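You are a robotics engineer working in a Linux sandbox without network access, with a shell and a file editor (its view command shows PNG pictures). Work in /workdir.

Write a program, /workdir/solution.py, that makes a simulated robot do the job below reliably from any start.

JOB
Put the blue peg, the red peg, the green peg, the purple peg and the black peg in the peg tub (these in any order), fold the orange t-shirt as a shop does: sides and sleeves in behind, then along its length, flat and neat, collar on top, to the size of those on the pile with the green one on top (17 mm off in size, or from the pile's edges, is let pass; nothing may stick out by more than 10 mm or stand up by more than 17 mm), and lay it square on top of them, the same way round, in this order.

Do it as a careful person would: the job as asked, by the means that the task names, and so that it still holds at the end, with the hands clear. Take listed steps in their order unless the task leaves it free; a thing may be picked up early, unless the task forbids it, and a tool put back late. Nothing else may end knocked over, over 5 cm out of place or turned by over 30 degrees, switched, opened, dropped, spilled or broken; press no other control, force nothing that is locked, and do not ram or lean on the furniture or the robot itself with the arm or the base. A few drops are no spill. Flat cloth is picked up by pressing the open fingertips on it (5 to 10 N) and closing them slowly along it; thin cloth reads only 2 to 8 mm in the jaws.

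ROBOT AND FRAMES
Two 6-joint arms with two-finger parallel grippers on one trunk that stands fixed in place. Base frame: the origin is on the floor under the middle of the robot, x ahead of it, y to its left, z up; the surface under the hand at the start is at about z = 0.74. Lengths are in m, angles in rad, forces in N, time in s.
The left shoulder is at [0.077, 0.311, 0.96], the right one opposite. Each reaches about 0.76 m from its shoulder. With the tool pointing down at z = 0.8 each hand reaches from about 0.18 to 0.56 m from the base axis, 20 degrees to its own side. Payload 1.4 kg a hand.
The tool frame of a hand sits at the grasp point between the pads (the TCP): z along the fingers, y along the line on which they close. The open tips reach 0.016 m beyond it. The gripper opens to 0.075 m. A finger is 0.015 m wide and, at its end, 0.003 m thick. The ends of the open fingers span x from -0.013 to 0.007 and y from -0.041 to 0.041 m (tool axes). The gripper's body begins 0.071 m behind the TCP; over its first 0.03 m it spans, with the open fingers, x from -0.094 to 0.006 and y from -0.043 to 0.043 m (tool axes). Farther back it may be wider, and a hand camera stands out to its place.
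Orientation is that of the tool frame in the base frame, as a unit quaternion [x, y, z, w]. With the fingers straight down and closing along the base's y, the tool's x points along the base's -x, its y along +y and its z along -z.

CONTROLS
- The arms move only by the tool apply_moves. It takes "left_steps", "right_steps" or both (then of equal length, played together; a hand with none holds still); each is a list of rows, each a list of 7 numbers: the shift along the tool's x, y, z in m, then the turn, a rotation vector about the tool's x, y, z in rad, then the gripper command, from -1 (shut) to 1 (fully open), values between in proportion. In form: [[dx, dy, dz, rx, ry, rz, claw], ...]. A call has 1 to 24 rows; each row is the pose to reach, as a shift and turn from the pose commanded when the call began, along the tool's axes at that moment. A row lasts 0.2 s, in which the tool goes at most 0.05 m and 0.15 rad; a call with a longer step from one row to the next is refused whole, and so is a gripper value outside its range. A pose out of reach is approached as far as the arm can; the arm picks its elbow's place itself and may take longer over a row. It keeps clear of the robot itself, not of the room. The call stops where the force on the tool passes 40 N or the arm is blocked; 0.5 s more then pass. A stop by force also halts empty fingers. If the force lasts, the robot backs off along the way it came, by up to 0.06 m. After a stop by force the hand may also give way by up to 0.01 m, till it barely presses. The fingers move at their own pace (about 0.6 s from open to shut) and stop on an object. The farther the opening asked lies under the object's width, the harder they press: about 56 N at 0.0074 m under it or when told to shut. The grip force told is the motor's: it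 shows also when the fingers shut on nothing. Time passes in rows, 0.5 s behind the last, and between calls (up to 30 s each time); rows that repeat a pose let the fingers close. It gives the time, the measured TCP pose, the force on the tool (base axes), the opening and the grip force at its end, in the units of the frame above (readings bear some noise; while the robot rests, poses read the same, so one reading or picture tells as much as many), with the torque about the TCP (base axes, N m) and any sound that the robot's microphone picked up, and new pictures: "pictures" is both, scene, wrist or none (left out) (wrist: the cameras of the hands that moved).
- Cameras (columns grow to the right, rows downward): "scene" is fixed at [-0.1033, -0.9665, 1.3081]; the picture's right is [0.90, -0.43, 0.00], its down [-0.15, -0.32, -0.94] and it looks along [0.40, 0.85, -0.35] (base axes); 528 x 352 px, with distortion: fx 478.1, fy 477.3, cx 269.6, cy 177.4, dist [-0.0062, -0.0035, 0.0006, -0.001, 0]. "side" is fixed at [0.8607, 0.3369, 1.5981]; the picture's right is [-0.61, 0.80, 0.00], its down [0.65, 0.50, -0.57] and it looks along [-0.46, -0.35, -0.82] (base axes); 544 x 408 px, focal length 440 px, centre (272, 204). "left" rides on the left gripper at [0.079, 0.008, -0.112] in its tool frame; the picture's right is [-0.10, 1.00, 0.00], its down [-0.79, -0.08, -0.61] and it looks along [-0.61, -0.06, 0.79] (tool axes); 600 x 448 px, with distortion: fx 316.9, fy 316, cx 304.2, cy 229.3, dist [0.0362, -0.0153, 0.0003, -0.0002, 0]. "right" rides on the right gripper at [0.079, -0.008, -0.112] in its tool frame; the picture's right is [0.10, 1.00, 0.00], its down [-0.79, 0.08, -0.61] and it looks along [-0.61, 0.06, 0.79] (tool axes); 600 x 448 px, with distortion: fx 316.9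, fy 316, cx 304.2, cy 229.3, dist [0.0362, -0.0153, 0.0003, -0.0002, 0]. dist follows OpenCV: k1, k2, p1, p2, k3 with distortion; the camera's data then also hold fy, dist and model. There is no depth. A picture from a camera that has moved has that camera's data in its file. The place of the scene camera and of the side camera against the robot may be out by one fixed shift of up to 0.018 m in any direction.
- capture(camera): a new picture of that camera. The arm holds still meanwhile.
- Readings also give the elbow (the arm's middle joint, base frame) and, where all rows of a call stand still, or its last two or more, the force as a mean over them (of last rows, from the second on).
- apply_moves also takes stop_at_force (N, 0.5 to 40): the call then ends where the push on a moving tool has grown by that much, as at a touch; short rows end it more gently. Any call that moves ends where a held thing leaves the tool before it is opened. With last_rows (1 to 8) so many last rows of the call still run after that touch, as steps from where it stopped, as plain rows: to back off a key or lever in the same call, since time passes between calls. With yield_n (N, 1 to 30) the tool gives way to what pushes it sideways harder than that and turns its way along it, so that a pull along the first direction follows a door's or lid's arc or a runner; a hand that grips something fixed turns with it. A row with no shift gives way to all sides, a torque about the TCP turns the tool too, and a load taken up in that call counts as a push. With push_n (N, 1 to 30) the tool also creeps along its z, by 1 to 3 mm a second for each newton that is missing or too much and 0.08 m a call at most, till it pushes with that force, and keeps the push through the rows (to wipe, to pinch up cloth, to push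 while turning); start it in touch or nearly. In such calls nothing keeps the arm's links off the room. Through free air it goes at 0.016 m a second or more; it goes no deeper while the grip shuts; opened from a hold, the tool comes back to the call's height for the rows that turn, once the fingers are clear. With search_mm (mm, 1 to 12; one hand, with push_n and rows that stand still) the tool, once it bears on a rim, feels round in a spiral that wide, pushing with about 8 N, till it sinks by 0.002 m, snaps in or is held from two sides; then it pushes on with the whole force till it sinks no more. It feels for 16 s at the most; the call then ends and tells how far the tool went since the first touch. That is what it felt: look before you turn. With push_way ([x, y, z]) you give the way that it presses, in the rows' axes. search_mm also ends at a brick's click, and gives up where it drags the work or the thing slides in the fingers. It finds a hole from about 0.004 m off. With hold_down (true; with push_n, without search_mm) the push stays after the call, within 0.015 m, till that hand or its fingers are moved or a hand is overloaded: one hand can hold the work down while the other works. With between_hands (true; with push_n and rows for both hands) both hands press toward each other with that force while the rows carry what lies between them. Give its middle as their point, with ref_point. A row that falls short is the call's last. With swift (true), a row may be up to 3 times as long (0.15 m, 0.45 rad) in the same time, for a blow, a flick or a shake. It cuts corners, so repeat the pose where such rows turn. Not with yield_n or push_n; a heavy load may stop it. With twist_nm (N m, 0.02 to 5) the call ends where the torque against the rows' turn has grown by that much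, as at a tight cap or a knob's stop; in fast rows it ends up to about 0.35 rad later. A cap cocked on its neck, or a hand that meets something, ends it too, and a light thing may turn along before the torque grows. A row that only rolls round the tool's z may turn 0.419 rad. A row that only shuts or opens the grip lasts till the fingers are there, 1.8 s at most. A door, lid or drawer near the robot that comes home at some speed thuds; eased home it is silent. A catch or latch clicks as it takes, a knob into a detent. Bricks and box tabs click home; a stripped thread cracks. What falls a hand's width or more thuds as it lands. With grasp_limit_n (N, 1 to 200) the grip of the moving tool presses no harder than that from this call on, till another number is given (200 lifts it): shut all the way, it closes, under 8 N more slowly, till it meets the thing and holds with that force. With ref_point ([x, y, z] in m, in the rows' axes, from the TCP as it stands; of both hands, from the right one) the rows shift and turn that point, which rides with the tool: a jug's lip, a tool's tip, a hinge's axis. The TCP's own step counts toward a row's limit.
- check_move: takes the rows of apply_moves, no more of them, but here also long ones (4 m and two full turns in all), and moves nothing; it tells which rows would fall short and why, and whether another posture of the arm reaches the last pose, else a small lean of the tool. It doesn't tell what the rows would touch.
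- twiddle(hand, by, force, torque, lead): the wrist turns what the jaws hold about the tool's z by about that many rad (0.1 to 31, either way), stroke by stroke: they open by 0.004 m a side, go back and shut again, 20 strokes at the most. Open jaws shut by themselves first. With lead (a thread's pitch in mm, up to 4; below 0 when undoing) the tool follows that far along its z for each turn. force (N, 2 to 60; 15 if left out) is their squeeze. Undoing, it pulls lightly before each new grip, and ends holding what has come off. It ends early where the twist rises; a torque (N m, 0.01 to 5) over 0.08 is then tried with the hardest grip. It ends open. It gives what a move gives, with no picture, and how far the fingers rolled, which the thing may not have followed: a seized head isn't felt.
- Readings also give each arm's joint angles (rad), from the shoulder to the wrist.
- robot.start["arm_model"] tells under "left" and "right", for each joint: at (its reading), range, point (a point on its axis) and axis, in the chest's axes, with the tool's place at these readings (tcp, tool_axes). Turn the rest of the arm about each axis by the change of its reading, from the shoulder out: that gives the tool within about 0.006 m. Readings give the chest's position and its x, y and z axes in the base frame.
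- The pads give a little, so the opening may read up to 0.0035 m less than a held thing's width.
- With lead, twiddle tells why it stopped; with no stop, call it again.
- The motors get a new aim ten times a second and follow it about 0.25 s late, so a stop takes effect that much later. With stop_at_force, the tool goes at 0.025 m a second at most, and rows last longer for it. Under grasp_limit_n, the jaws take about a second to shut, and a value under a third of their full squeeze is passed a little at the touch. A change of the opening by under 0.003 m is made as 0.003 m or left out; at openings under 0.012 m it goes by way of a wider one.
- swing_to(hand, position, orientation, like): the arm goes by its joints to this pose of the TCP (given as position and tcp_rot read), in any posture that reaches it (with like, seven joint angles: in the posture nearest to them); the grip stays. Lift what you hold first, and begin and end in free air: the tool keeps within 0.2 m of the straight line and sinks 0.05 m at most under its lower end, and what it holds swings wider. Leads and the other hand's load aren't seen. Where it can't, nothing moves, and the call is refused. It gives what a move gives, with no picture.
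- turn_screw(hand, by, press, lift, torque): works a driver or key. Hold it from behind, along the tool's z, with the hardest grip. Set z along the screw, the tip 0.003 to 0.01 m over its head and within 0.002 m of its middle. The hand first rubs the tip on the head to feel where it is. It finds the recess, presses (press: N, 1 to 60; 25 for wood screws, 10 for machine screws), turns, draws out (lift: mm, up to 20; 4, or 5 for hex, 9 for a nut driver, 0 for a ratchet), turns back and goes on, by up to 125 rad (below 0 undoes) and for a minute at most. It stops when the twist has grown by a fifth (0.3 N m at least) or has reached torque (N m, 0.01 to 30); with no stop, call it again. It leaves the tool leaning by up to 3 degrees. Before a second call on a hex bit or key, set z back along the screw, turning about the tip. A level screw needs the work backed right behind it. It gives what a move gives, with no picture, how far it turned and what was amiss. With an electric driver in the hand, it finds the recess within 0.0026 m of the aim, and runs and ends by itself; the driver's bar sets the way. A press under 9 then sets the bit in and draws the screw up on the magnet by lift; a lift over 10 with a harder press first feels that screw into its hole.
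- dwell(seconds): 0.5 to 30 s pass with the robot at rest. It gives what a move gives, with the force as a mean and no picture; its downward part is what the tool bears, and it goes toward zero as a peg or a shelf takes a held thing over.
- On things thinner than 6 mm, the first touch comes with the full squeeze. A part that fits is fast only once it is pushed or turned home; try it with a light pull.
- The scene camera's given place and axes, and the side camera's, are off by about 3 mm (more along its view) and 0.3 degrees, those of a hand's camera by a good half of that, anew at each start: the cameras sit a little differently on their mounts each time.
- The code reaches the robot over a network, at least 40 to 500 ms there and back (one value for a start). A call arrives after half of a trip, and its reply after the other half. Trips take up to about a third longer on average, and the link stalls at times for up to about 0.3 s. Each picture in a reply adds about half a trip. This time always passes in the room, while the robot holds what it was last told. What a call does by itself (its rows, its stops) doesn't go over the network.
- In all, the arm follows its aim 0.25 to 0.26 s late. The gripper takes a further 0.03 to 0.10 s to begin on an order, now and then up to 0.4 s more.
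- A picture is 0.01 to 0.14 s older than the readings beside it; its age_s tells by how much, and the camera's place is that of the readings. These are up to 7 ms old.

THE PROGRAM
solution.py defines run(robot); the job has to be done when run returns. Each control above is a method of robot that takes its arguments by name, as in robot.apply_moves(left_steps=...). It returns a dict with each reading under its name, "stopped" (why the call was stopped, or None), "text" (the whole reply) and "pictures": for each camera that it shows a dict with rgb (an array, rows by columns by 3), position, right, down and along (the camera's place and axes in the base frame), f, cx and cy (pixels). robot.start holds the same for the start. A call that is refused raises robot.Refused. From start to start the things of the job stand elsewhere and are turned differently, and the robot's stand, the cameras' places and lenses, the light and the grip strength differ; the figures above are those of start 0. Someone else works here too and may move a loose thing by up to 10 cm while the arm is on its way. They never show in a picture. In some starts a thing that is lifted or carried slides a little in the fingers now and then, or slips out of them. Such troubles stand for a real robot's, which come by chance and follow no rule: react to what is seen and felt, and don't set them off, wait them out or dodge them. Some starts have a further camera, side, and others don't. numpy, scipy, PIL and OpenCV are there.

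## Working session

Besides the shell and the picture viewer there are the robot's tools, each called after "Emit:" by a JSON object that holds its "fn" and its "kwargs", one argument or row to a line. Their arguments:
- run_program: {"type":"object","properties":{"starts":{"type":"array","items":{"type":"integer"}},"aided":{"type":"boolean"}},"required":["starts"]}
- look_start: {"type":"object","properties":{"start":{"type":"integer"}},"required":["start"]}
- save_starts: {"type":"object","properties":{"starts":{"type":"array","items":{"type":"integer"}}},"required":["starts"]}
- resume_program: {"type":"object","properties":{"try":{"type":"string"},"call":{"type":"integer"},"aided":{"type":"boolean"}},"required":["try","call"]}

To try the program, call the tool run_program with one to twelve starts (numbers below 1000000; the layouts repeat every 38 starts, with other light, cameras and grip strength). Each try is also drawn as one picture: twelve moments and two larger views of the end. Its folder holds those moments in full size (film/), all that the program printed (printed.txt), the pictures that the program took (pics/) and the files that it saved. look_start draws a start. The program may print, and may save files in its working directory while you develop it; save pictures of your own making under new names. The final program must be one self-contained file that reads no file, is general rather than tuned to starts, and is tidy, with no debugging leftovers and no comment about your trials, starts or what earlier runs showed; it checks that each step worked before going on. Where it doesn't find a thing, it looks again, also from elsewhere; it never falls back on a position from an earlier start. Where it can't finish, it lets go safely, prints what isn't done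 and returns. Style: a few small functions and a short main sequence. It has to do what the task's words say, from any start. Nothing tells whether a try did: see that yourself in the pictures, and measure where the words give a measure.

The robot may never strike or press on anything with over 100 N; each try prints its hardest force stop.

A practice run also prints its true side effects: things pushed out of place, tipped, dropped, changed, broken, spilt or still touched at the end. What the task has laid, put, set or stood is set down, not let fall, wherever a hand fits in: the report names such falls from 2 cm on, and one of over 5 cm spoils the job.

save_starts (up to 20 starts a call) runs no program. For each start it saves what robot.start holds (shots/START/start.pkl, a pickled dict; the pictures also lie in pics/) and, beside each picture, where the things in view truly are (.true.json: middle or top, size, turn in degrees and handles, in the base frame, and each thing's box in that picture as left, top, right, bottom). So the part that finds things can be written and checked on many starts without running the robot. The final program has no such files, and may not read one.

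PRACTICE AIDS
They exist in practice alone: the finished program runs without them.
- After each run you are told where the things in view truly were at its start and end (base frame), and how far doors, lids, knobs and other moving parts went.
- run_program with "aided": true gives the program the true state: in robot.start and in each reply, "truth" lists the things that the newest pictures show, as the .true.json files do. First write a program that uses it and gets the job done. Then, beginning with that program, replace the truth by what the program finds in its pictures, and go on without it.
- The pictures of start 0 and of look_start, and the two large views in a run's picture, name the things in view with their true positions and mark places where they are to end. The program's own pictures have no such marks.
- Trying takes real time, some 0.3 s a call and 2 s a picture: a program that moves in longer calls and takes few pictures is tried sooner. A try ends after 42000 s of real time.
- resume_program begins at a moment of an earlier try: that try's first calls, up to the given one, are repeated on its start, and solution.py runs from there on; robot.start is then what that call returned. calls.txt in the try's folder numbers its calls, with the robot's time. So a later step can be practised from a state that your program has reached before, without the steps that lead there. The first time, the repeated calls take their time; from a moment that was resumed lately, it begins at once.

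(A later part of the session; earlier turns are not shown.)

Emit:
{"fn": "run_program", "kwargs": {
  "starts": [39,73,59,71,49,72,65,38,55,62,48,63],
  "aided": true
}}

```text
start 39: the program ran to its end; ended at 742 s after 430 calls; force stops 1, the hardest at 40 N; side effects: wj pile was pushed out of place; picture: runs/016_start39/film.png
truly, at the start (base frame, m): blue peg middle [0.327, 0.371, 0.748], turned -19.0 degrees; peg tub top [0.584, 0.292, 0.744], turned 150.0 degrees; red peg middle [0.283, 0.116, 0.748], turned -11.0 degrees; green peg middle [0.274, 0.259, 0.748], turned -143.0 degrees; purple peg middle [0.438, 0.16, 0.748], turned -3.0 degrees; black peg middle [0.399, 0.219, 0.748], turned 12.0 degrees; orange t-shirt middle [0.469, -0.149, 0.742], its own corners (two of the hem, then the upper outer ends) [[0.241, -0.32, 0.742], [0.234, 0.013, 0.742], [0.579, 0.106, 0.743], [0.589, -0.399, 0.743]], the middle of its top edge [0.672, -0.145, 0.742], 100% lying open; peg tub middle [0.584, 0.292, 0.77], turned -120.0 degrees
truly, at the end (base frame, m): blue peg middle [0.59, 0.29, 0.784], turned -2.0 degrees; peg tub top [0.584, 0.292, 0.744], turned 150.0 degrees; red peg middle [0.585, 0.336, 0.755], turned -8.0 degrees; green peg middle [0.595, 0.281, 0.768], turned 175.0 degrees; purple peg middle [0.597, 0.309, 0.755], turned -10.0 degrees; black peg middle [0.591, 0.275, 0.752], turned -26.0 degrees; orange t-shirt middle [0.415, -0.536, 0.765], its own corners (two of the hem, then the upper outer ends) [[0.451, -0.599, 0.766], [0.466, -0.581, 0.741], [0.44, -0.589, 0.783], [0.437, -0.587, 0.761]], the middle of its top edge [0.455, -0.606, 0.747], 20% lying open; folded green t-shirt middle [0.415, -0.302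, 0.771], turned -100.0 degrees; folded cream t-shirt middle [0.414, -0.304, 0.75], turned -104.0 degrees; peg tub middle [0.584, 0.292, 0.77], turned -120.0 degrees
^^^^^
  File "solution.py", line 1127, in move_to
    raise Failed(f"a folded shirt could not be slid to {np.round(goal[:2], 2)}")
<run_path>.Failed: a folded shirt could not be slid to [ 0.42 -0.59]

start 73: the program ran to its end; ended at 586 s after 321 calls; force stops 1, the hardest at 40 N; side effects: none; picture: runs/016_start73/film.png
truly, at the start (base frame, m): blue peg middle [0.387, 0.305, 0.748], turned 121.0 degrees; peg tub top [0.703, 0.163, 0.744], turned -173.0 degrees; red peg middle [0.348, 0.204, 0.748], turned -6.0 degrees; green peg middle [0.507, 0.069, 0.748], turned -42.0 degrees; purple peg middle [0.558, 0.29, 0.748], turned 0.0 degrees; black peg middle [0.535, 0.156, 0.748], turned -28.0 degrees; orange t-shirt middle [0.555, -0.199, 0.742], its own corners (two of the hem, then the upper outer ends) [[0.319, -0.36, 0.742], [0.328, -0.027, 0.742], [0.677, 0.05, 0.743], [0.663, -0.455, 0.743]], the middle of its top edge [0.758, -0.205, 0.742], 100% lying open; peg tub middle [0.703, 0.163, 0.77], turned -83.0 degrees
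truly, at the end (base frame, m): blue peg middle [0.704, 0.201, 0.755], turned -179.0 degrees; peg tub top [0.705, 0.163, 0.744], turned -173.0 degrees; red peg middle [0.725, 0.171, 0.752], turned 9.0 degrees; green peg middle [0.722, 0.146, 0.768], turned -5.0 degrees; purple peg middle [0.706, 0.17, 0.771], turned 5.0 degrees; black peg middle [0.727, 0.142, 0.752], turned 2.0 degrees; orange t-shirt middle [0.513, -0.567, 0.792], its own corners (two of the hem, then the upper outer ends) [[0.567, -0.504, 0.789], [0.563, -0.671, 0.777], [0.601, -0.579, 0.783], [0.57, -0.596, 0.796]], the middle of its top edge [0.641, -0.548, 0.778], 33% lying open; folded green t-shirt middle [0.52, -0.571, 0.771], turned -93.0 degrees; folded cream t-shirt middle [0.518, -0.571, 0.75], turned -96.0 degrees

start 59: the program ran to its end; ended at 529 s after 286 calls; force stops 0; side effects: none; picture: runs/016_start59/film.png
truly, at the start (base frame, m): blue peg middle [0.304, 0.343, 0.748], turned 172.0 degrees; peg tub top [0.618, 0.227, 0.744], turned -148.0 degrees; red peg middle [0.288, 0.292, 0.748], turned -7.0 degrees; green peg middle [0.267, 0.082, 0.748], turned -31.0 degrees; purple peg middle [0.478, 0.309, 0.748], turned 72.0 degrees; black peg middle [0.405, 0.093, 0.748], turned -4.0 degrees; orange t-shirt middle [0.436, -0.123, 0.742], its own corners (two of the hem, then the upper outer ends) [[0.211, -0.298, 0.742], [0.198, 0.034, 0.742], [0.541, 0.134, 0.743], [0.561, -0.371, 0.743]], the middle of its top edge [0.639, -0.115, 0.742], 100% lying open; peg tub middle [0.618, 0.227, 0.77], turned -58.0 degrees
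truly, at the end (base frame, m): blue peg middle [0.618, 0.245, 0.767], turned 167.0 degrees; peg tub top [0.619, 0.223, 0.744], turned -148.0 degrees; red peg middle [0.643, 0.25, 0.755], turned -30.0 degrees; green peg middle [0.602, 0.224, 0.755], turned 1.0 degrees; purple peg middle [0.624, 0.197, 0.752], turned 21.0 degrees; black peg middle [0.623, 0.219, 0.775], turned -16.0 degrees; orange t-shirt middle [0.509, -0.208, 0.747], its own corners (two of the hem, then the upper outer ends) [[0.29, -0.239, 0.751], [0.307, -0.168, 0.758], [0.615, -0.222, 0.761], [0.615, -0.154, 0.752]], the middle of its top edge [0.703, -0.196, 0.742], 54% lying open; folded green t-shirt middle [0.414, -0.571, 0.771], turned -100.0 degrees; folded cream t-shirt middle [0.412, -0.572, 0.75], turned -102.0 degrees; peg tub middle [0.619, 0.223, 0.77], turned -58.0 degrees
^^^^^^^^^^^^^^^^^^^^^^^^
  File "solution.py", line 1053, in fold_side
    raise Failed("a side of the shirt would not stay folded in")
<run_path>.Failed: a side of the shirt would not stay folded in

start 71: the program ran to its end; ended at 676 s after 380 calls; force stops 0; side effects: none; picture: runs/016_start71/film.png
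truly, at the start (base frame, m): blue peg middle [0.327, 0.157, 0.748], turned 5.0 degrees; peg tub top [0.551, 0.042, 0.744], turned 176.0 degrees; red peg middle [0.312, 0.065, 0.748], turned 22.0 degrees; green peg middle [0.373, -0.122, 0.748], turned -174.0 degrees; purple peg middle [0.432, 0.161, 0.748], turned 110.0 degrees; black peg middle [0.416, -0.027, 0.748], turned -168.0 degrees; orange t-shirt middle [0.561, -0.329, 0.742], its own corners (two of the hem, then the upper outer ends) [[0.327, -0.493, 0.742], [0.332, -0.16, 0.742], [0.679, -0.078, 0.743], [0.673, -0.583, 0.743]], the middle of its top edge [0.764, -0.332, 0.742], 100% lying open; peg tub middle [0.551, 0.042, 0.77], turned -94.0 degrees
truly, at the end (base frame, m): blue peg middle [0.579, 0.023, 0.755], turned -37.0 degrees; red peg middle [0.551, 0.066, 0.752], turned 12.0 degrees; green peg middle [0.555, 0.015, 0.764], turned 152.0 degrees; purple peg middle [0.561, 0.055, 0.77], turned 172.0 degrees; black peg middle [0.548, -0.004, 0.752], turned 178.0 degrees; orange t-shirt middle [0.429, -0.75, 0.791], its own corners (two of the hem, then the upper outer ends) [[0.463, -0.695, 0.796], [0.502, -0.812, 0.786], [0.492, -0.74, 0.782], [0.495, -0.765, 0.799]], the middle of its top edge [0.558, -0.75, 0.783], 31% lying open; folded green t-shirt middle [0.482, -0.754, 0.771], turned -93.0 degrees; folded cream t-shirt middle [0.461, -0.763, 0.75], turned -100.0 degrees
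8, 0.002)
    ~~~~~^^^^^^^^^^^^^^^^^^^^^^^^^^^^^^^^^^^^^^
  File "solution.py", line 861, in pinch
    raise Failed("the shirt could not be pinched")
<run_path>.Failed: the shirt could not be pinched

start 49: the program ran to its end; ended at 769 s after 443 calls; force stops 0; side effects: wj pile was pushed out of place; picture: runs/016_start49/film.png
truly, at the start (base frame, m): blue peg middle [0.394, 0.111, 0.748], turned 40.0 degrees; peg tub top [0.7, 0.05, 0.744], turned 163.0 degrees; red peg middle [0.457, -0.078, 0.748], turned 23.0 degrees; green peg middle [0.351, -0.037, 0.748], turned -4.0 degrees; purple peg middle [0.534, 0.159, 0.748], turned -113.0 degrees; black peg middle [0.395, 0.03, 0.748], turned -24.0 degrees; orange t-shirt middle [0.582, -0.337, 0.742], its own corners (two of the hem, then the upper outer ends) [[0.339, -0.486, 0.742], [0.363, -0.154, 0.742], [0.715, -0.093, 0.743], [0.678, -0.597, 0.743]], the middle of its top edge [0.784, -0.351, 0.742], 100% lying open; peg tub middle [0.7, 0.05, 0.77], turned -107.0 degrees
truly, at the end (base frame, m): blue peg middle [0.689, 0.043, 0.755], turned -16.0 degrees; peg tub top [0.695, 0.052, 0.744], turned 163.0 degrees; red peg middle [0.698, 0.02, 0.752], turned -19.0 degrees; green peg middle [0.698, 0.063, 0.755], turned -14.0 degrees; purple peg middle [0.704, 0.038, 0.774], turned -178.0 degrees; black peg middle [0.708, 0.085, 0.752], turned -14.0 degrees; orange t-shirt middle [0.577, -0.78, 0.78], its own corners (two of the hem, then the upper outer ends) [[0.508, -0.812, 0.788], [0.567, -0.676, 0.785], [0.524, -0.773, 0.789], [0.553, -0.747, 0.808]], the middle of its top edge [0.505, -0.782, 0.804], 23% lying open; folded green t-shirt middle [0.539, -0.67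, 0.771], turned 22.0 degrees; folded cream t-shirt middle [0.541, -0.678, 0.75], turned 17.0 degrees
8, 0.002)
    ~~~~~^^^^^^^^^^^^^^^^^^^^^^^^^^^^^^^^^^^^^^
  File "solution.py", line 861, in pinch
    raise Failed("the shirt could not be pinched")
<run_path>.Failed: the shirt could not be pinched

start 72: the program ran to its end; ended at 603 s after 359 calls; force stops 0; side effects: none; picture: runs/016_start72/film.png
truly, at the start (base frame, m): blue peg middle [0.392, 0.362, 0.748], turned 163.0 degrees; peg tub top [0.656, 0.251, 0.744], turned -164.0 degrees; red peg middle [0.363, 0.239, 0.748], turned -3.0 degrees; green peg middle [0.424, 0.159, 0.748], turned -33.0 degrees; purple peg middle [0.52, 0.329, 0.748], turned 134.0 degrees; black peg middle [0.521, 0.174, 0.748], turned 23.0 degrees; orange t-shirt middle [0.585, -0.135, 0.742], its own corners (two of the hem, then the upper outer ends) [[0.342, -0.284, 0.742], [0.366, 0.048, 0.742], [0.718, 0.109, 0.743], [0.681, -0.395, 0.743]], the middle of its top edge [0.787, -0.15, 0.742], 100% lying open; peg tub middle [0.656, 0.251, 0.77], turned -74.0 degrees
truly, at the end (base frame, m): blue peg middle [0.655, 0.267, 0.768], turned -165.0 degrees; peg tub top [0.656, 0.251, 0.744], turned -164.0 degrees; red peg middle [0.657, 0.251, 0.784], turned -4.0 degrees; green peg middle [0.679, 0.226, 0.768], turned 1.0 degrees; purple peg middle [0.653, 0.264, 0.752], turned -161.0 degrees; black peg middle [0.655, 0.23, 0.752], turned 7.0 degrees; orange t-shirt middle [0.485, -0.489, 0.784], its own corners (two of the hem, then the upper outer ends) [[0.537, -0.427, 0.791], [0.561, -0.533, 0.79], [0.55, -0.477, 0.783], [0.552, -0.509, 0.798]], the middle of its top edge [0.599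, -0.486, 0.783], 29% lying open; folded green t-shirt middle [0.554, -0.464, 0.771], turned -86.0 degrees; folded cream t-shirt middle [0.545, -0.467, 0.75], turned -91.0 degrees
8, 0.002)
    ~~~~~^^^^^^^^^^^^^^^^^^^^^^^^^^^^^^^^^^^^^^
  File "solution.py", line 861, in pinch
    raise Failed("the shirt could not be pinched")
<run_path>.Failed: the shirt could not be pinched

start 65: the program ran to its end; ended at 622 s after 368 calls; force stops 0; side effects: none; picture: runs/016_start65/film.png
truly, at the start (base frame, m): blue peg middle [0.205, 0.288, 0.748], turned 33.0 degrees; peg tub top [0.512, 0.18, 0.744], turned 172.0 degrees; red peg middle [0.245, 0.086, 0.748], turned -14.0 degrees; green peg middle [0.207, 0.153, 0.748], turned -22.0 degrees; purple peg middle [0.345, 0.286, 0.748], turned -13.0 degrees; black peg middle [0.342, 0.183, 0.748], turned -9.0 degrees; orange t-shirt middle [0.413, -0.2, 0.742], its own corners (two of the hem, then the upper outer ends) [[0.183, -0.369, 0.742], [0.18, -0.036, 0.742], [0.525, 0.053, 0.743], [0.53, -0.451, 0.743]], the middle of its top edge [0.616, -0.198, 0.742], 100% lying open; peg tub middle [0.512, 0.18, 0.77], turned -98.0 degrees
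truly, at the end (base frame, m): blue peg middle [0.519, 0.17, 0.776], turned -19.0 degrees; red peg middle [0.509, 0.197, 0.752], turned -7.0 degrees; green peg middle [0.516, 0.166, 0.755], turned -11.0 degrees; purple peg middle [0.515, 0.193, 0.768], turned -18.0 degrees; black peg middle [0.515, 0.144, 0.752], turned -12.0 degrees; orange t-shirt middle [0.381, -0.566, 0.784], its own corners (two of the hem, then the upper outer ends) [[0.435, -0.469, 0.787], [0.43, -0.643, 0.791], [0.457, -0.547, 0.783], [0.449, -0.586, 0.787]], the middle of its top edge [0.512, -0.562, 0.783], 33% lying open; folded green t-shirt middle [0.436, -0.552, 0.771], turned -73.0 degrees; folded cream t-shirt middle [0.43, -0.547, 0.75], turned -78.0 degrees; peg tub middle [0.512, 0.18, 0.77], turned -98.0 degrees
8, 0.002)
    ~~~~~^^^^^^^^^^^^^^^^^^^^^^^^^^^^^^^^^^^^^^
  File "solution.py", line 861, in pinch
    raise Failed("the shirt could not be pinched")
<run_path>.Failed: the shirt could not be pinched

start 38: the program ran to its end; ended at 634 s after 381 calls; force stops 0; side effects: wj pile was pushed out of place; green peg was let fall 3 cm into its place; picture: runs/016_start38/film.png
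truly, at the start (base frame, m): blue peg middle [0.342, 0.19, 0.748], turned 8.0 degrees; peg tub top [0.652, 0.103, 0.744], turned 171.0 degrees; red peg middle [0.425, -0.021, 0.748], turned 23.0 degrees; green peg middle [0.295, -0.01, 0.748], turned 1.0 degrees; purple peg middle [0.521, 0.152, 0.748], turned -44.0 degrees; black peg middle [0.412, 0.082, 0.748], turned 53.0 degrees; orange t-shirt middle [0.566, -0.274, 0.742], its own corners (two of the hem, then the upper outer ends) [[0.336, -0.442, 0.742], [0.333, -0.109, 0.742], [0.679, -0.021, 0.743], [0.682, -0.526, 0.743]], the middle of its top edge [0.769, -0.273, 0.742], 100% lying open; peg tub middle [0.652, 0.103, 0.77], turned -99.0 degrees
truly, at the end (base frame, m): blue peg middle [0.652, 0.116, 0.768], turned -14.0 degrees; peg tub top [0.652, 0.103, 0.744], turned 171.0 degrees; red peg middle [0.644, 0.065, 0.755], turned -29.0 degrees; green peg middle [0.67, 0.086, 0.769], turned -14.0 degrees; purple peg middle [0.653, 0.09, 0.752], turned -19.0 degrees; black peg middle [0.664, 0.116, 0.752], turned -1.0 degrees; orange t-shirt middle [0.413, -0.285, 0.785], its own corners (two of the hem, then the upper outer ends) [[0.434, -0.17, 0.789], [0.458, -0.257, 0.795], [0.464, -0.265, 0.8], [0.444, -0.255, 0.796]], the middle of its top edge [0.524, -0.276, 0.742], 29% lying open
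                   ~~~~~~~~~~^^^^^^^^^^^^^^^^^^^^^^
  File "solution.py", line 1108, in see_packet
    raise Failed("the folded shirt was not found")
<run_path>.Failed: the folded shirt was not found

start 55: the program ran to its end; ended at 790 s after 352 calls; force stops 0; side effects: black peg was let fall 4 cm into its place; picture: runs/016_start55/film.png
truly, at the start (base frame, m): blue peg middle [0.398, 0.118, 0.748], turned 21.0 degrees; peg tub top [0.694, 0.048, 0.744], turned -158.0 degrees; red peg middle [0.351, 0.048, 0.748], turned -147.0 degrees; green peg middle [0.392, -0.031, 0.748], turned 15.0 degrees; purple peg middle [0.552, 0.112, 0.748], turned 70.0 degrees; black peg middle [0.469, 0.04, 0.748], turned 13.0 degrees; orange t-shirt middle [0.539, -0.335, 0.742], its own corners (two of the hem, then the upper outer ends) [[0.32, -0.517, 0.742], [0.296, -0.185, 0.742], [0.636, -0.075, 0.743], [0.671, -0.578, 0.743]], the middle of its top edge [0.741, -0.32, 0.742], 100% lying open; peg tub middle [0.694, 0.048, 0.77], turned -68.0 degrees
truly, at the end (base frame, m): blue peg middle [0.703, 0.028, 0.768], turned -19.0 degrees; peg tub top [0.693, 0.051, 0.744], turned -158.0 degrees; red peg middle [0.702, 0.05, 0.784], turned 171.0 degrees; green peg middle [0.712, 0.059, 0.768], turned -22.0 degrees; purple peg middle [0.696, 0.028, 0.752], turned 174.0 degrees; black peg middle [0.709, 0.064, 0.752], turned -31.0 degrees; orange t-shirt middle [0.499, -0.679, 0.795], its own corners (two of the hem, then the upper outer ends) [[0.566, -0.638, 0.792], [0.554, -0.729, 0.788], [0.561, -0.652, 0.791], [0.56, -0.717, 0.79]], the middle of its top edge [0.623, -0.684, 0.783], 30% lying open; folded green t-shirt middle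 [0.51, -0.674, 0.771], turned -90.0 degrees; folded cream t-shirt middle [0.509, -0.672, 0.75], turned -92.0 degrees
^^^^^^^^^^^^^^^^^^^^^^^^
  File "solution.py", line 548, in median
    raise Failed("an edge of the shirt is not where it should be")
<run_path>.Failed: an edge of the shirt is not where it should be

start 62: the program ran to its end; ended at 759 s after 417 calls; force stops 1, the hardest at 40 N; side effects: blue peg was let fall 3 cm into its place; picture: runs/016_start62/film.png
truly, at the start (base frame, m): blue peg middle [0.423, 0.27, 0.748], turned -20.0 degrees; peg tub top [0.706, 0.122, 0.744], turned 154.0 degrees; red peg middle [0.36, 0.149, 0.748], turned -1.0 degrees; green peg middle [0.41, -0.002, 0.748], turned 12.0 degrees; purple peg middle [0.406, 0.198, 0.748], turned 175.0 degrees; black peg middle [0.437, 0.093, 0.748], turned -7.0 degrees; orange t-shirt middle [0.609, -0.233, 0.742], its own corners (two of the hem, then the upper outer ends) [[0.388, -0.413, 0.742], [0.368, -0.081, 0.742], [0.708, 0.026, 0.743], [0.739, -0.477, 0.743]], the middle of its top edge [0.812, -0.22, 0.742], 100% lying open
truly, at the end (base frame, m): blue peg middle [0.709, 0.139, 0.771], turned -12.0 degrees; peg tub top [0.706, 0.122, 0.744], turned 154.0 degrees; red peg middle [0.715, 0.113, 0.771], turned -2.0 degrees; green peg middle [0.694, 0.12, 0.752], turned -23.0 degrees; purple peg middle [0.722, 0.149, 0.752], turned 153.0 degrees; black peg middle [0.686, 0.099, 0.752], turned -27.0 degrees; orange t-shirt middle [0.597, -0.629, 0.799], its own corners (two of the hem, then the upper outer ends) [[0.676, -0.604, 0.809], [0.685, -0.65, 0.789], [0.636, -0.634, 0.799], [0.664, -0.623, 0.798]], the middle of its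 top edge [0.689, -0.621, 0.785], 27% lying open

start 48: the program ran to its end; ended at 671 s after 368 calls; force stops 0; side effects: wj pile was pushed out of place; picture: runs/016_start48/film.png
truly, at the start (base frame, m): blue peg middle [0.351, 0.228, 0.748], turned 9.0 degrees; red peg middle [0.332, 0.151, 0.748], turned -24.0 degrees; green peg middle [0.396, -0.013, 0.748], turned -23.0 degrees; purple peg middle [0.476, 0.243, 0.748], turned 114.0 degrees; black peg middle [0.488, 0.078, 0.748], turned -21.0 degrees; orange t-shirt middle [0.494, -0.251, 0.742], its own corners (two of the hem, then the upper outer ends) [[0.263, -0.419, 0.742], [0.262, -0.086, 0.742], [0.608, 0.002, 0.743], [0.61, -0.503, 0.743]], the middle of its top edge [0.697, -0.25, 0.742], 100% lying open; peg tub middle [0.65, 0.173, 0.77], turned -101.0 degrees
truly, at the end (base frame, m): blue peg middle [0.667, 0.188, 0.752], turned -2.0 degrees; red peg middle [0.672, 0.197, 0.768], turned -13.0 degrees; green peg middle [0.64, 0.141, 0.755], turned -23.0 degrees; purple peg middle [0.655, 0.172, 0.769], turned 172.0 degrees; black peg middle [0.662, 0.156, 0.752], turned -20.0 degrees; orange t-shirt middle [0.441, -0.604, 0.785], its own corners (two of the hem, then the upper outer ends) [[0.483, -0.534, 0.786], [0.527, -0.623, 0.79], [0.484, -0.552, 0.784], [0.504, -0.615, 0.794]], the middle of its top edge [0.547, -0.548, 0.783], 29% lying open; folded green t-shirt middle [0.504, -0.575, 0.771], turned -58.0 degrees; folded cream t-shirt middle [0.495, -0.581, 0.75], turned -62.0 degrees
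8, 0.002)
    ~~~~~^^^^^^^^^^^^^^^^^^^^^^^^^^^^^^^^^^^^^^
  File "solution.py", line 861, in pinch
    raise Failed("the shirt could not be pinched")
<run_path>.Failed: the shirt could not be pinched

start 63: the program ran to its end; ended at 727 s after 374 calls; force stops 1, the hardest at 40 N; side effects: none; picture: runs/016_start63/film.png
truly, at the start (base frame, m): blue peg middle [0.397, 0.295, 0.748], turned 64.0 degrees; peg tub top [0.662, 0.175, 0.744], turned 152.0 degrees; red peg middle [0.344, 0.197, 0.748], turned 0.0 degrees; green peg middle [0.412, 0.032, 0.748], turned -4.0 degrees; purple peg middle [0.491, 0.303, 0.748], turned 85.0 degrees; black peg middle [0.395, 0.091, 0.748], turned 31.0 degrees; orange t-shirt middle [0.535, -0.177, 0.742], its own corners (two of the hem, then the upper outer ends) [[0.312, -0.355, 0.742], [0.295, -0.022, 0.742], [0.637, 0.081, 0.743], [0.662, -0.423, 0.743]], the middle of its top edge [0.738, -0.167, 0.742], 100% lying open; peg tub middle [0.662, 0.175, 0.77], turned -118.0 degrees
truly, at the end (base frame, m): blue peg middle [0.677, 0.192, 0.768], turned -12.0 degrees; peg tub top [0.662, 0.175, 0.744], turned 153.0 degrees; red peg middle [0.668, 0.157, 0.755], turned -24.0 degrees; green peg middle [0.672, 0.184, 0.752], turned -26.0 degrees; purple peg middle [0.66, 0.166, 0.772], turned -11.0 degrees; black peg middle [0.651, 0.134, 0.752], turned -15.0 degrees; orange t-shirt middle [0.524, -0.611, 0.793], its own corners (two of the hem, then the upper outer ends) [[0.539, -0.532, 0.8], [0.594, -0.629, 0.796], [0.564, -0.563, 0.784], [0.59, -0.601, 0.805]], the middle of its top edge [0.632, -0.535, 0.783], 33% lying open; folded green t-shirt middle [0.547, -0.588, 0.771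], turned -55.0 degrees; folded cream t-shirt middle [0.543, -0.59, 0.75], turned -57.0 degrees
^^^^^^^^^^^^^^^^^^^^^^^^
  File "solution.py", line 548, in median
    raise Failed("an edge of the shirt is not where it should be")
<run_path>.Failed: an edge of the shirt is not where it should be
```

```bash
cd /workdir; for n in 73 71 72 55; do echo "=== $n"; sed -n '/saved strip/,$p' runs/016_start$n/dev.txt | grep -v "touch\|carried\|File\|~~\|^    " | cut -c1-200; done
```

```text
=== 73
[359.9|2491] saved strip call 190
[359.9|2491] #190 slide [0.   0.11 0.  ] edge 0.2939 room 0.14 0.1356 far 0.0746 -0.0014
[368.9|2691] #194 lag err [ 0.7 -2.2  1.4] tilt 5 Fz 3.5 open 0.0748 grip 0.0
[369.9|2731] #195 dragged [-0.0011  0.0018 -0.0015] err [ 1.8 -4.   1.7] tilt 5 Fz 3.3 open 0.0748 grip 0.1
[383.2|2835] #201 shirt [ 0.3025 -0.1504 -0.0525] [ 0.0069 -0.0094 -0.    ] top 0.774
[383.2|2835] #201 strip [0.0911 0.0926 0.087  0.0883 0.0828] [0.1002 0.1085 0.1097 0.1091 0.1081] length [-0.0005  0.4428]
[386.2|2844] #203 grip right [ 0.0102 -0.0754] offset [ 0.0008 -0.0006  0.    ]
[391.3|2859] #205 grip left [0.001  0.0741] offset [-0.0007 -0.013   0.    ]
[398.8|3011] #213 shut err [0.1 1.7 5.5] tilt 25 Fz 13.9 open 0.004 grip 18.6
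[398.8|3015] #214 shut err [-1.  -6.9  6.4] tilt 26 Fz 6.6 open 0.0042 grip 50.8
[407.3|3320] #222 base [ 0.0087 -0.0038] -0.0703 top 0.866
[413.4|3541] saved packet call 228
[420.0|3557] #231 packet [ 0.4564 -0.146  -0.1059] [0.2344 0.2061] fit [0.2168 0.1988] 0.0014 TRUE [0.443, -0.147]  top 0.784
[441.7|4007] #239 lag err [-1.2 -5.9 -5.9] tilt 1 Fz 3.6 open 0.075 grip 0.0
[442.6|4048] #240 dragged [0.001  0.0012 0.0059] err [-2.2 -7.1 -5.8] tilt 2 Fz 4.3 open 0.075 grip 0.0
[446.2|4101] #243 packet [ 0.4082 -0.0055  2.86  ] [0.24   0.2148] fit [0.2221 0.2082] 0.002 TRUE [0.419, -0.012]  top 0.783
[455.0|4219] #249 lag err [ 0.7 -4.3 -5.6] tilt 1 Fz 6.6 open 0.075 grip 0.1
[456.0|4253] #250 dragged [0.0004 0.0022 0.0056] err [ 0.3 -6.5 -5.5] tilt 1 Fz 4.6 open 0.075 grip 0.1
[459.6|4297] #253 packet [ 0.4026 -0.0041  3.1581] [0.2428 0.2103] fit [0.2237 0.204 ] 0.0019 TRUE [0.411, -0.007]  top 0.781
[467.9|4320] #258 pile [ 0.5216 -0.5923  0.0135] TRUE [0.521, -0.592] -92.0
[483.8|4378] #264 lag err [-2.2 -5.3 -3.8] tilt 1 Fz 4.6 open 0.0748 grip 0.1
[484.8|4383] #265 dragged [0.0017 0.0022 0.0046] err [-3.9 -7.6 -4.4] tilt 1 Fz 5.9 open 0.0748 grip 0.0
[499.4|4427] #271 pile [ 0.4069 -0.2267  0.0022] TRUE [0.409, -0.231] -91.0
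[510.3|4456] #276 probe [-0.108  -0.0887 -0.1073  0.0792]
[510.3|4456] saved near call 276
[517.3|4474] #279 packet [ 0.4042 -0.0094  3.1371] [0.2417 0.2105] fit [0.224  0.2042] 0.0019 TRUE [0.411, -0.007]  top 0.781
[519.8|4481] #281 grip right [-0.1076  0.0787] offset [-0.0059  0.0078  0.    ]
[524.6|4493] #283 grip left [-0.1208 -0.0823] offset [-0.0169 -0.0127  0.    ]
[530.5|4677] #289 shut err [14.9  5.   8.2] tilt 27 Fz 5.7 open 0.0036 grip 50.9
[530.5|4682] #290 shut err [12.1 -2.7  9. ] tilt 26 Fz 6.2 open 0.006 grip 29.9
[547.3|5433] #303 down err [ 0.9  0.5 -1.5] tilt 33 Fz -0.8 open 0.005 grip 51.1
[547.3|5433] #303 down err [0.7 2.4 0.2] tilt 33 Fz -0.8 open 0.0032 grip 51.2
[559.2|5577] #308 packet [ 0.3999 -0.2238  0.0693] [0.2525 0.2239] fit [0.2359 0.217 ] 0.0017 TRUE [0.398, -0.22]  top 0.816
[559.2|5577] #308 LAID [-0.007  -0.0001] 3.8452 [0.2525 0.2239]
[560.2|5582] #310 packet [ 0.4017 -0.2259  0.0701] [0.2524 0.2237] fit [0.2359 0.2168] 0.0017 TRUE [0.398, -0.22]  top 0.816
[575.6|6103] #316 lag err [ -8.   15.4 -11.6] tilt 12 Fz 3.8 open 0.0748 grip 0.0
[577.0|6179] #317 dragged [-0.0015  0.001   0.0116] err [ -6.5  14.5 -11.5] tilt 12 Fz 4.2 open 0.0748 grip 0.1
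[582.0|6249] #320 packet [ 0.5199 -0.5705  0.0274] [0.2368 0.2233] fit [0.2213 0.2177] 0.0019 TRUE [0.513, -0.567]  top 0.822
[586.4|6260] FINISHED
=== 71
[304.8|2252] saved strip call 169
[304.8|2253] #169 slide [0.   0.13 0.  ] edge 0.2391 room 0.2107 0.0854 far 0.098 -0.0036
[318.0|2481] #176 lag err [ 2.  -0.4  2.5] tilt 1 Fz 3.7 open 0.0747 grip 0.0
[319.0|2522] #177 dragged [-0.0017  0.0004 -0.0026] err [ 3.6 -0.8  2.7] tilt 1 Fz 5.1 open 0.0747 grip 0.0
[332.1|2610] #183 shirt [ 0.3089 -0.2066 -0.0271] [ 0.008  -0.0112  0.0141] top 0.775
[332.1|2610] #183 strip [0.1029 0.1058 0.0956 0.0972 0.1001] [0.0895 0.0963 0.0969 0.0895 0.0819] length [0.0031 0.4481]
[335.2|2620] #185 grip right [ 0.0151 -0.0772] offset [ 0.0046 -0.0038  0.    ]
[339.2|2631] #187 grip left [0.0017 0.073 ] offset [ 0.0023 -0.0121  0.    ]
[347.6|2805] #195 shut err [-7.7  1.3  3.4] tilt 26 Fz 11.9 open 0.0027 grip 50.5
[347.6|2815] #196 shut err [ -0.7 -10.8   8.9] tilt 27 Fz 5.7 open 0.004 grip 49.9
[357.2|3201] #204 base [0.0098 0.0171] -0.0469 top 0.862
[365.2|3492] saved packet call 210
[372.6|3526] #213 packet [ 0.4077 -0.196  -0.1684] [0.2463 0.1955] fit [0.2292 0.1862] 0.0011 TRUE [0.398, -0.193]  top 0.786
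[396.8|4028] #222 lag err [-2.  -8.1 -4. ] tilt 1 Fz 6.0 open 0.075 grip 0.0
[398.0|4087] #223 dragged [0.0026 0.005  0.0038] err [ -4.6 -13.1  -3.7] tilt 2 Fz 5.3 open 0.075 grip 0.0
[402.1|4145] #226 packet [ 0.3297 -0.0167  3.1078] [0.2437 0.1974] fit [0.2297 0.1865] 0.0006 TRUE [0.344, -0.017]  top 0.785
[411.7|4167] #231 pile [ 0.4133 -0.7606 -0.2261] TRUE [0.422, -0.757] -104.0
[432.5|4243] #239 lag err [ 1.5 -6.4 -4.2] tilt 1 Fz 5.3 open 0.0747 grip 0.0
[433.6|4248] #240 dragged [-0.0007  0.0004  0.0046] err [ 2.2 -6.7 -4.5] tilt 1 Fz 4.7 open 0.0747 grip 0.0
[449.3|4292] #246 pile [ 0.3793 -0.2326 -0.1625] TRUE [0.384, -0.234] -100.0
[463.3|4329] #252 probe [-0.1072 -0.0885 -0.1061  0.0798]
[463.3|4329] saved near call 252
[473.3|4353] #256 packet [ 0.3305 -0.019   3.106 ] [0.2444 0.1971] fit [0.2315 0.1864] 0.0006 TRUE [0.344, -0.017]  top 0.785
[476.1|4361] #258 grip right [-0.101   0.0739] offset [-0.0022  0.0084  0.    ]
[481.1|4374] #260 grip left [-0.1214 -0.069 ] offset [-0.0162  0.0004  0.    ]
[488.3|4605] #266 shut err [12.1  2.3  6.8] tilt 26 Fz 6.2 open 0.0042 grip 50.0
[488.3|4614] #267 shut err [16.4 -5.5 10. ] tilt 27 Fz 6.4 open 0.0068 grip 29.8
[507.1|5833] #280 down err [ 0.7 -1.2  2.6] tilt 33 Fz 0.2 open 0.0062 grip 28.0
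[507.1|5833] #280 down err [1.4 1.3 1.2] tilt 33 Fz -1.3 open 0.004 grip 49.6
[520.8|5977] #284 packet [ 0.3669 -0.2261 -0.1887] [0.258  0.2058] fit [0.2429 0.189 ] 0.0017 TRUE [0.359, -0.223]  top 0.828
[520.8|5977] #284 LAID [-0.0133  0.0015] -1.5027 [0.258  0.2058]
[522.0|5981] #286 packet [ 0.3696 -0.2277 -0.1877] [0.2569 0.2071] fit [0.2418 0.1886] 0.0017 TRUE [0.359, -0.223]  top 0.828
[528.7|6002] #289 grip right [-0.1059 -0.0668] offset [0.0047 0.0225 0.    ]
[534.5|6019] #291 grip left [-0.1268  0.0776] offset [-0.0008 -0.0126  0.    ]
[543.1|6325] #299 shut err [-15.8   1.5  -9.2] tilt 25 Fz 1.1 open 0.0016 grip 50.7
[543.1|6332] #300 shut err [ -6.8   7.1 -11.3] tilt 23 Fz 1.2 open 0.0 grip 38.5
[545.5|6398] #302 RETRY the shirt could not be pinched
[556.5|6430] #305 packet [ 0.3776 -0.2176 -0.1317] [0.2357 0.2058] fit [0.2201 0.1982] 0.002 TRUE [0.362, -0.213]  top 0.820
[563.2|6448] #308 grip right [-0.094 -0.067] offset [-0.0111  0.0164  0.    ]
[566.8|6461] #310 grip left [-0.108  0.075] offset [-0.0128 -0.0022  0.    ]
[575.3|6696] #318 shut err [-13.3  -1.5  -8.8] tilt 24 Fz 1.0 open 0.0 grip 36.6
[575.3|6703] #319 shut err [ -5.8  12.2 -13.2] tilt 23 Fz 1.1 open 0.0 grip 38.8
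[577.7|6776] #321 RETRY the shirt could not be pinched
[587.7|6801] #325 packet [ 0.3815 -0.2188 -0.0991] [0.2356 0.2089] fit [0.2193 0.201 ] 0.002 TRUE [0.367, -0.214]  top 0.818
[594.4|6820] #328 grip right [-0.0967 -0.0602] offset [-0.0099  0.0048  0.    ]
[598.0|6833] #330 grip left [-0.1097  0.0762] offset [-0.0118 -0.0013  0.    ]
[606.5|7024] #338 shut err [-10.8  -1.8  -7.9] tilt 24 Fz 0.2 open 0.0 grip 37.4
[606.5|7030] #339 shut err [ -8.    7.6 -12.5] tilt 23 Fz 0.6 open 0.0 grip 38.4
[618.9|7097] #345 packet [ 0.3864 -0.2173 -0.0776] [0.2381 0.2092] fit [0.2214 0.2015] 0.0022 TRUE [0.373, -0.213]  top 0.817
[638.0|7442] #353 lag err [-2.4 17.6 -6.4] tilt 12 Fz 5.0 open 0.0746 grip 0.1
[639.5|7489] #354 dragged [ 0.0008 -0.0056  0.0064] err [-3.2 23.2 -6.3] tilt 13 Fz 8.2 open 0.0747 grip 0.0
[644.1|7540] #357 packet [ 0.4243 -0.7238  0.0225] [0.2479 0.2164] fit [0.2306 0.2041] 0.0041 TRUE [0.416, -0.721]  top 0.818
[645.7|7544] #359 packet [ 0.4226 -0.723   0.0226] [0.2482 0.2193] fit [0.2307 0.1409] 0.0054 TRUE [0.416, -0.721]  top 0.818
[655.3|7629] #365 lag err [-2.3  6.8 -3.1] tilt 14 Fz 1.7 open 0.0747 grip 0.1
[656.4|7661] #366 dragged [-0.0002 -0.0034  0.0063] err [-2.1 10.3 -6.2] tilt 13 Fz 4.0 open 0.0747 grip 0.5
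[660.4|7709] #369 packet [ 0.4247 -0.7256  0.0186] [0.2477 0.2148] fit [0.2306 0.2031] 0.0044 TRUE [0.417, -0.723]  top 0.818
[662.0|7715] #371 packet [ 0.4234 -0.7255  0.0194] [0.2472 0.2181] fit [0.2306 0.142 ] 0.0053 TRUE [0.417, -0.723]  top 0.818
[670.5|7803] #376 lag err [-6.3 31.1 -8.6] tilt 8 Fz 7.0 open 0.075 grip 0.1
[672.2|7859] #377 dragged [-0.0059  0.0018  0.0072] err [-0.4 29.2 -7.1] tilt 14 Fz 8.7 open 0.075 grip 0.1
[675.6|7916] #380 packet [ 0.4356 -0.7539  0.019 ] [0.248  0.2152] fit [0.2312 0.2   ] 0.0041 TRUE [0.429, -0.75]  top 0.818
<run_path>.Failed: the shirt could not be pinched

=== 72
[300.2|2368] saved strip call 169
[300.2|2368] #169 slide [0.   0.12 0.  ] edge 0.2944 room 0.0575 0.1773 far 0.0822 -0.0012
[312.0|2639] #176 lag err [ 4.5 -3.5  3. ] tilt 5 Fz 4.8 open 0.0749 grip 0.1
[313.0|2681] #177 dragged [-0.0045  0.0029 -0.0034] err [ 9.  -6.3  3.6] tilt 6 Fz 5.3 open 0.0749 grip 0.0
[322.5|2755] #182 shirt [ 0.3205 -0.1514  0.0281] [ 0.0107 -0.0104  0.0094] top 0.766
[322.5|2755] #182 strip [0.0855 0.0838 0.0825 0.0877 0.0939] [0.0964 0.0996 0.1    0.1006 0.1002] length [-0.0019  0.4451]
[325.5|2765] #184 grip right [ 0.0123 -0.0709] offset [0.0022 0.0022 0.    ]
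[330.6|2781] #186 grip left [-0.0036  0.0676] offset [ 0.005  -0.0115  0.    ]
[337.8|2988] #194 shut err [5.2 0.8 6.1] tilt 25 Fz 15.9 open 0.0047 grip 8.6
[337.8|2991] #195 shut err [-4.3 -2.5  4.9] tilt 26 Fz 10.0 open 0.0034 grip 24.5
[346.4|3334] #203 base [ 0.0234 -0.0128] -0.0156 top 0.851
[353.3|3569] saved packet call 210
[359.8|3584] #213 packet [ 0.4856 -0.15   -0.0137] [0.2424 0.2041] fit [0.2256 0.1905] 0.0016 TRUE [0.468, -0.157]  top 0.781
[382.4|4082] #222 lag err [-2.8 -8.9 -3. ] tilt 2 Fz 5.3 open 0.0749 grip 0.0
[383.5|4132] #223 dragged [0.0038 0.0035 0.0039] err [ -6.6 -12.4  -3.7] tilt 3 Fz 4.6 open 0.0749 grip 0.0
[386.9|4180] #226 packet [ 0.4019 -0.0031  3.1811] [0.2527 0.203 ] fit [0.2356 0.1954] 0.0013 TRUE [0.408, -0.006]  top 0.777
[394.4|4198] #231 pile [ 0.5035 -0.5039 -0.046 ] TRUE [0.507, -0.5] -94.0
[412.0|4260] #240 lag err [ 1.9 -8.5 -1.3] tilt 2 Fz 4.5 open 0.0749 grip 0.1
[413.2|4266] #241 dragged [-0.0001  0.      0.0014] err [ 2.  -8.5 -1.3] tilt 2 Fz 2.2 open 0.0749 grip 0.0
[426.2|4302] #247 pile [ 0.3981 -0.2246  0.0041] TRUE [0.401, -0.227] -91.0
[437.4|4330] #252 probe [-0.1037 -0.0848 -0.1033  0.0793]
[437.4|4330] saved near call 252
[444.5|4348] #255 packet [ 0.4023 -0.0038  3.1785] [0.2507 0.207 ] fit [0.234  0.1941] 0.0013 TRUE [0.408, -0.006]  top 0.777
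[447.0|4354] #257 grip right [-0.1096  0.0797] offset [-0.0079  0.0054  0.    ]
[451.7|4366] #259 grip left [-0.125  -0.0695] offset [-0.0127 -0.0098  0.    ]
[458.8|4585] #267 shut err [11.8  2.3 10.9] tilt 26 Fz 6.6 open 0.007 grip 28.6
[458.8|4588] #268 shut err [5.6 0.8 5.9] tilt 26 Fz 6.9 open 0.0073 grip 39.8
[474.6|5255] #280 down err [ 0.5  0.2 -2.2] tilt 33 Fz -0.5 open 0.007 grip 37.2
[474.6|5255] #280 down err [-0.7 -0.6  1.1] tilt 33 Fz -0.4 open 0.0065 grip 26.6
[487.0|5354] #285 packet [ 0.3866 -0.2224  0.1173] [0.2506 0.2093] fit [0.2355 0.1896] 0.0017 TRUE [0.379, -0.224]  top 0.815
[487.0|5354] #285 LAID [-0.0115 -0.0008] 6.4834 [0.2506 0.2093]
[488.1|5358] #287 packet [ 0.3871 -0.2229  0.1247] [0.2504 0.2096] fit [0.2356 0.1895] 0.0016 TRUE [0.379, -0.224]  top 0.815
[494.6|5378] #290 grip right [-0.1223 -0.0674] offset [0.0096 0.01   0.    ]
[498.5|5393] #292 grip left [-0.1245  0.0784] offset [ 0.0067 -0.0138  0.    ]
[505.8|5699] #300 shut err [-10.8  -0.2  -7.4] tilt 25 Fz 0.9 open 0.0 grip 44.0
[505.8|5702] #301 shut err [-11.3  14.6 -22.1] tilt 21 Fz 0.5 open 0.0 grip 42.5
[507.7|5770] #303 RETRY the shirt could not be pinched
[518.0|5803] #307 packet [ 0.3886 -0.2139  0.2451] [0.2209 0.2201] fit [0.2033 0.2077] 0.0025 TRUE [0.372, -0.219]  top 0.813
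[524.5|5823] #310 grip right [-0.1013 -0.0691] offset [0.0024 0.005  0.    ]
[528.4|5835] #312 grip left [-0.0978  0.0792] offset [-0.0109 -0.0124  0.    ]
[535.5|6087] #320 shut err [-3.9 -0.1  8.6] tilt 27 Fz 11.1 open 0.0 grip 43.8
[535.5|6090] #321 shut err [ -7.9  13.9 -19.2] tilt 22 Fz 0.6 open 0.0 grip 42.5
[537.5|6174] #323 RETRY the shirt could not be pinched
[547.9|6208] #327 packet [ 0.3906 -0.2159  0.2528] [0.219  0.2255] fit [0.2054 0.2021] 0.0025 TRUE [0.372, -0.219]  top 0.813
[554.5|6224] #330 grip right [-0.1026 -0.0644] offset [0.0039 0.0017 0.    ]
[558.4|6234] #332 grip left [-0.0993  0.0802] offset [-0.0113 -0.0066  0.    ]
[565.6|6448] #340 shut err [-10.7  -2.   -6. ] tilt 26 Fz -0.3 open 0.0 grip 43.3
[565.6|6451] #341 shut err [ -7.2   8.8 -12.9] tilt 22 Fz 1.0 open 0.0 grip 43.7
[578.2|6531] #347 packet [ 0.3914 -0.217   0.2172] [0.2172 0.2174] fit [0.198  0.2015] 0.0023 TRUE [0.376, -0.221]  top 0.814
[595.0|6905] #354 lag err [-5.5  2.2 -8.7] tilt 2 Fz 2.8 open 0.0749 grip 0.1
[596.0|6941] #355 dragged [ 0.0044 -0.0018  0.0083] err [-10.    4.1  -8.1] tilt 3 Fz 3.4 open 0.0749 grip 0.1
[603.1|7010] #359 packet [ 0.4947 -0.4832  0.0387] [0.2331 0.2152] fit [0.2152 0.1957] 0.0031 TRUE [0.485, -0.489]  top 0.814
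<run_path>.Failed: the shirt could not be pinched

=== 55
[370.3|2512] saved strip call 167
[370.3|2512] #167 slide [0.07 0.16 0.  ] edge 0.2917 room 0.147 0.0399 far 0.1544 0.0342
[385.3|2929] #174 lag err [ 2.1 -4.1  2.1] tilt 15 Fz 4.3 open 0.0749 grip 0.0
[386.7|2985] #175 dragged [-0.0023  0.0034 -0.0034] err [ 4.5 -7.5  3.4] tilt 15 Fz 5.5 open 0.0746 grip 0.1
[403.2|3085] #181 shirt [ 0.3529 -0.2051  0.0583] [ 0.001  -0.0084 -0.0125] top 0.769
[403.2|3085] #181 strip [0.0871 0.0874 0.085  0.088  0.0944] [0.1032 0.1058 0.1027 0.102  0.0995] length [0.0016 0.4463]
[407.2|3095] #183 grip right [ 0.0097 -0.0746] offset [ 0.0061 -0.0006  0.    ]
[411.9|3109] #185 grip left [0.0003 0.0725] offset [ 0.0044 -0.0119  0.    ]
[422.7|3363] #192 shut err [-1.1  1.7  3.9] tilt 26 Fz 8.8 open 0.004 grip 50.1
[422.7|3382] #193 shut err [-0.6 -6.7  6.5] tilt 26 Fz 8.1 open 0.0053 grip 12.8
[434.8|3804] #201 base [ 0.0046 -0.0043] -0.0672 top 0.864
[447.0|4195] saved packet call 208
[454.3|4220] #211 packet [ 0.4587 -0.1978  0.0294] [0.2355 0.1994] fit [0.2193 0.1927] 0.001 TRUE [0.443, -0.195]  top 0.779
[478.5|4697] #218 lag err [-0.5 -8.9 -4.3] tilt 1 Fz 5.0 open 0.0749 grip 0.1
[480.0|4796] #219 dragged [ 0.0013 -0.      0.0048] err [-1.8 -8.9 -4.7] tilt 2 Fz 4.7 open 0.0749 grip 0.0
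[484.0|4869] #222 packet [ 0.3989 -0.007   3.1755] [0.2392 0.203 ] fit [0.2241 0.198 ] 0.0007 TRUE [0.409, -0.01]  top 0.779
[495.2|4900] #227 pile [ 0.491  -0.703  -0.2204] TRUE [0.498, -0.701] -104.0
[518.3|4994] #235 lag err [ 1.6 -7.7 -2.9] tilt 2 Fz 3.9 open 0.0742 grip 0.1
[519.7|5003] #236 dragged [0.0005 0.0002 0.0032] err [ 1.1 -7.9 -3.1] tilt 2 Fz 4.3 open 0.0742 grip 0.1
[536.8|5053] #242 pile [ 0.3848 -0.2407 -0.2336] TRUE [0.387, -0.243] -104.0
[553.5|5102] #250 lag err [-1.7 -3.6 -3.3] tilt 1 Fz 3.2 open 0.0749 grip 0.1
[554.9|5109] #251 dragged [0.0008 0.0028 0.0032] err [-2.5 -6.4 -3.1] tilt 2 Fz 3.2 open 0.0746 grip 0.0
[570.7|5160] #257 pile [ 0.3864 -0.2369 -0.2381] TRUE [0.388, -0.239] -104.0
[586.1|5203] #264 lag err [-2.2 -4.7 -3.9] tilt 1 Fz 3.6 open 0.0749 grip 0.1
[587.5|5209] #265 dragged [0.0027 0.0038 0.0037] err [-4.8 -8.5 -3.6] tilt 2 Fz 4.3 open 0.0749 grip 0.1
[603.2|5266] #271 pile [ 0.3864 -0.2364 -0.2324] TRUE [0.388, -0.238] -104.0
[619.2|5309] #277 probe [-0.1049 -0.0866 -0.1038  0.0808]
[619.2|5309] saved near call 277
[631.4|5344] #281 packet [ 0.3981 -0.01    3.1721] [0.234  0.2015] fit [0.2205 0.1953] 0.0006 TRUE [0.409, -0.01]  top 0.779
[634.9|5354] #283 grip right [-0.1155  0.0772] offset [-0.0078  0.0061  0.    ]
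[640.7|5370] #285 grip left [-0.1167 -0.0764] offset [-0.0046 -0.0125  0.    ]
[652.7|5859] #293 shut err [8.2 3.8 6.7] tilt 26 Fz 5.9 open 0.0053 grip 40.6
[652.7|5878] #294 shut err [14.1 -1.5  9.7] tilt 26 Fz 6.5 open 0.0069 grip 30.2
[675.5|6775] #306 down err [ 0.8 -1.3  1.1] tilt 34 Fz 0.9 open 0.0063 grip 27.4
[675.5|6775] #306 down err [-0.3  1.   0.6] tilt 28 Fz -2.8 open 0.0053 grip 39.8
[689.9|6916] #310 packet [ 0.3798 -0.2269 -0.3844] [0.2452 0.2083] fit [0.2285 0.1914] 0.0019 TRUE [0.371, -0.23]  top 0.814
[689.9|6916] #310 LAID [-0.0085  0.0047] -8.7116 [0.2452 0.2083]
[692.1|6924] #312 packet [ 0.3782 -0.233  -0.2307] [0.2559 0.2088] fit [0.2388 0.1936] 0.0019 TRUE [0.371, -0.23]  top 0.814
[700.1|6946] #315 grip right [-0.127  -0.0624] offset [0.0131 0.0032 0.    ]
[700.1|6946] #315 RETRY an edge of the shirt is not where it should be
[708.2|6965] #318 packet [ 0.3776 -0.2354 -0.2388] [0.2552 0.2082] fit [0.238  0.1928] 0.0017 TRUE [0.371, -0.23]  top 0.814
[716.0|6988] #321 grip right [-0.1271 -0.0616] offset [0.0098 0.0052 0.    ]
[716.0|6988] #321 RETRY an edge of the shirt is not where it should be
[723.8|7007] #324 packet [ 0.3775 -0.2357 -0.2353] [0.2556 0.2082] fit [0.2384 0.1926] 0.0018 TRUE [0.371, -0.23]  top 0.814
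[731.9|7026] #327 grip right [-0.127  -0.0617] offset [0.0107 0.006  0.    ]
[738.6|7041] #329 packet [ 0.3801 -0.2283 -0.3849] [0.2451 0.2082] fit [0.2285 0.1924] 0.0019 TRUE [0.371, -0.23]  top 0.814
[758.8|7439] #335 lag err [-6.3 17.6 -8.1] tilt 12 Fz 4.5 open 0.0746 grip 0.0
[760.6|7494] #336 dragged [ 0.0016 -0.0073  0.007 ] err [-7.9 24.9 -7. ] tilt 13 Fz 7.7 open 0.0746 grip 0.0
[767.5|7551] #339 packet [ 0.4928 -0.6615 -0.0976] [0.2354 0.212 ] fit [0.2194 0.1869] 0.0023 TRUE [0.486, -0.665]  top 0.818
[769.7|7555] #341 packet [ 0.4917 -0.6696  0.0506] [0.2438 0.2078] fit [0.2205 0.1905] 0.0046 TRUE [0.486, -0.665]  top 0.818
[782.8|7671] #348 lag err [-16.8  24.4  -7.5] tilt 8 Fz 5.1 open 0.0749 grip 0.0
[784.8|7728] #349 dragged [-0.0059 -0.0011  0.0063] err [-10.8  25.5  -6.3] tilt 11 Fz 5.7 open 0.0749 grip 0.1
[789.5|7774] #352 packet [ 0.4994 -0.6824 -0.0055] [0.239  0.2044] fit [0.2218 0.1915] 0.0028 TRUE [0.499, -0.679]  top 0.824
[789.5|7774] [] ke
<run_path>.Failed: an edge of the shirt is not where it should be
```

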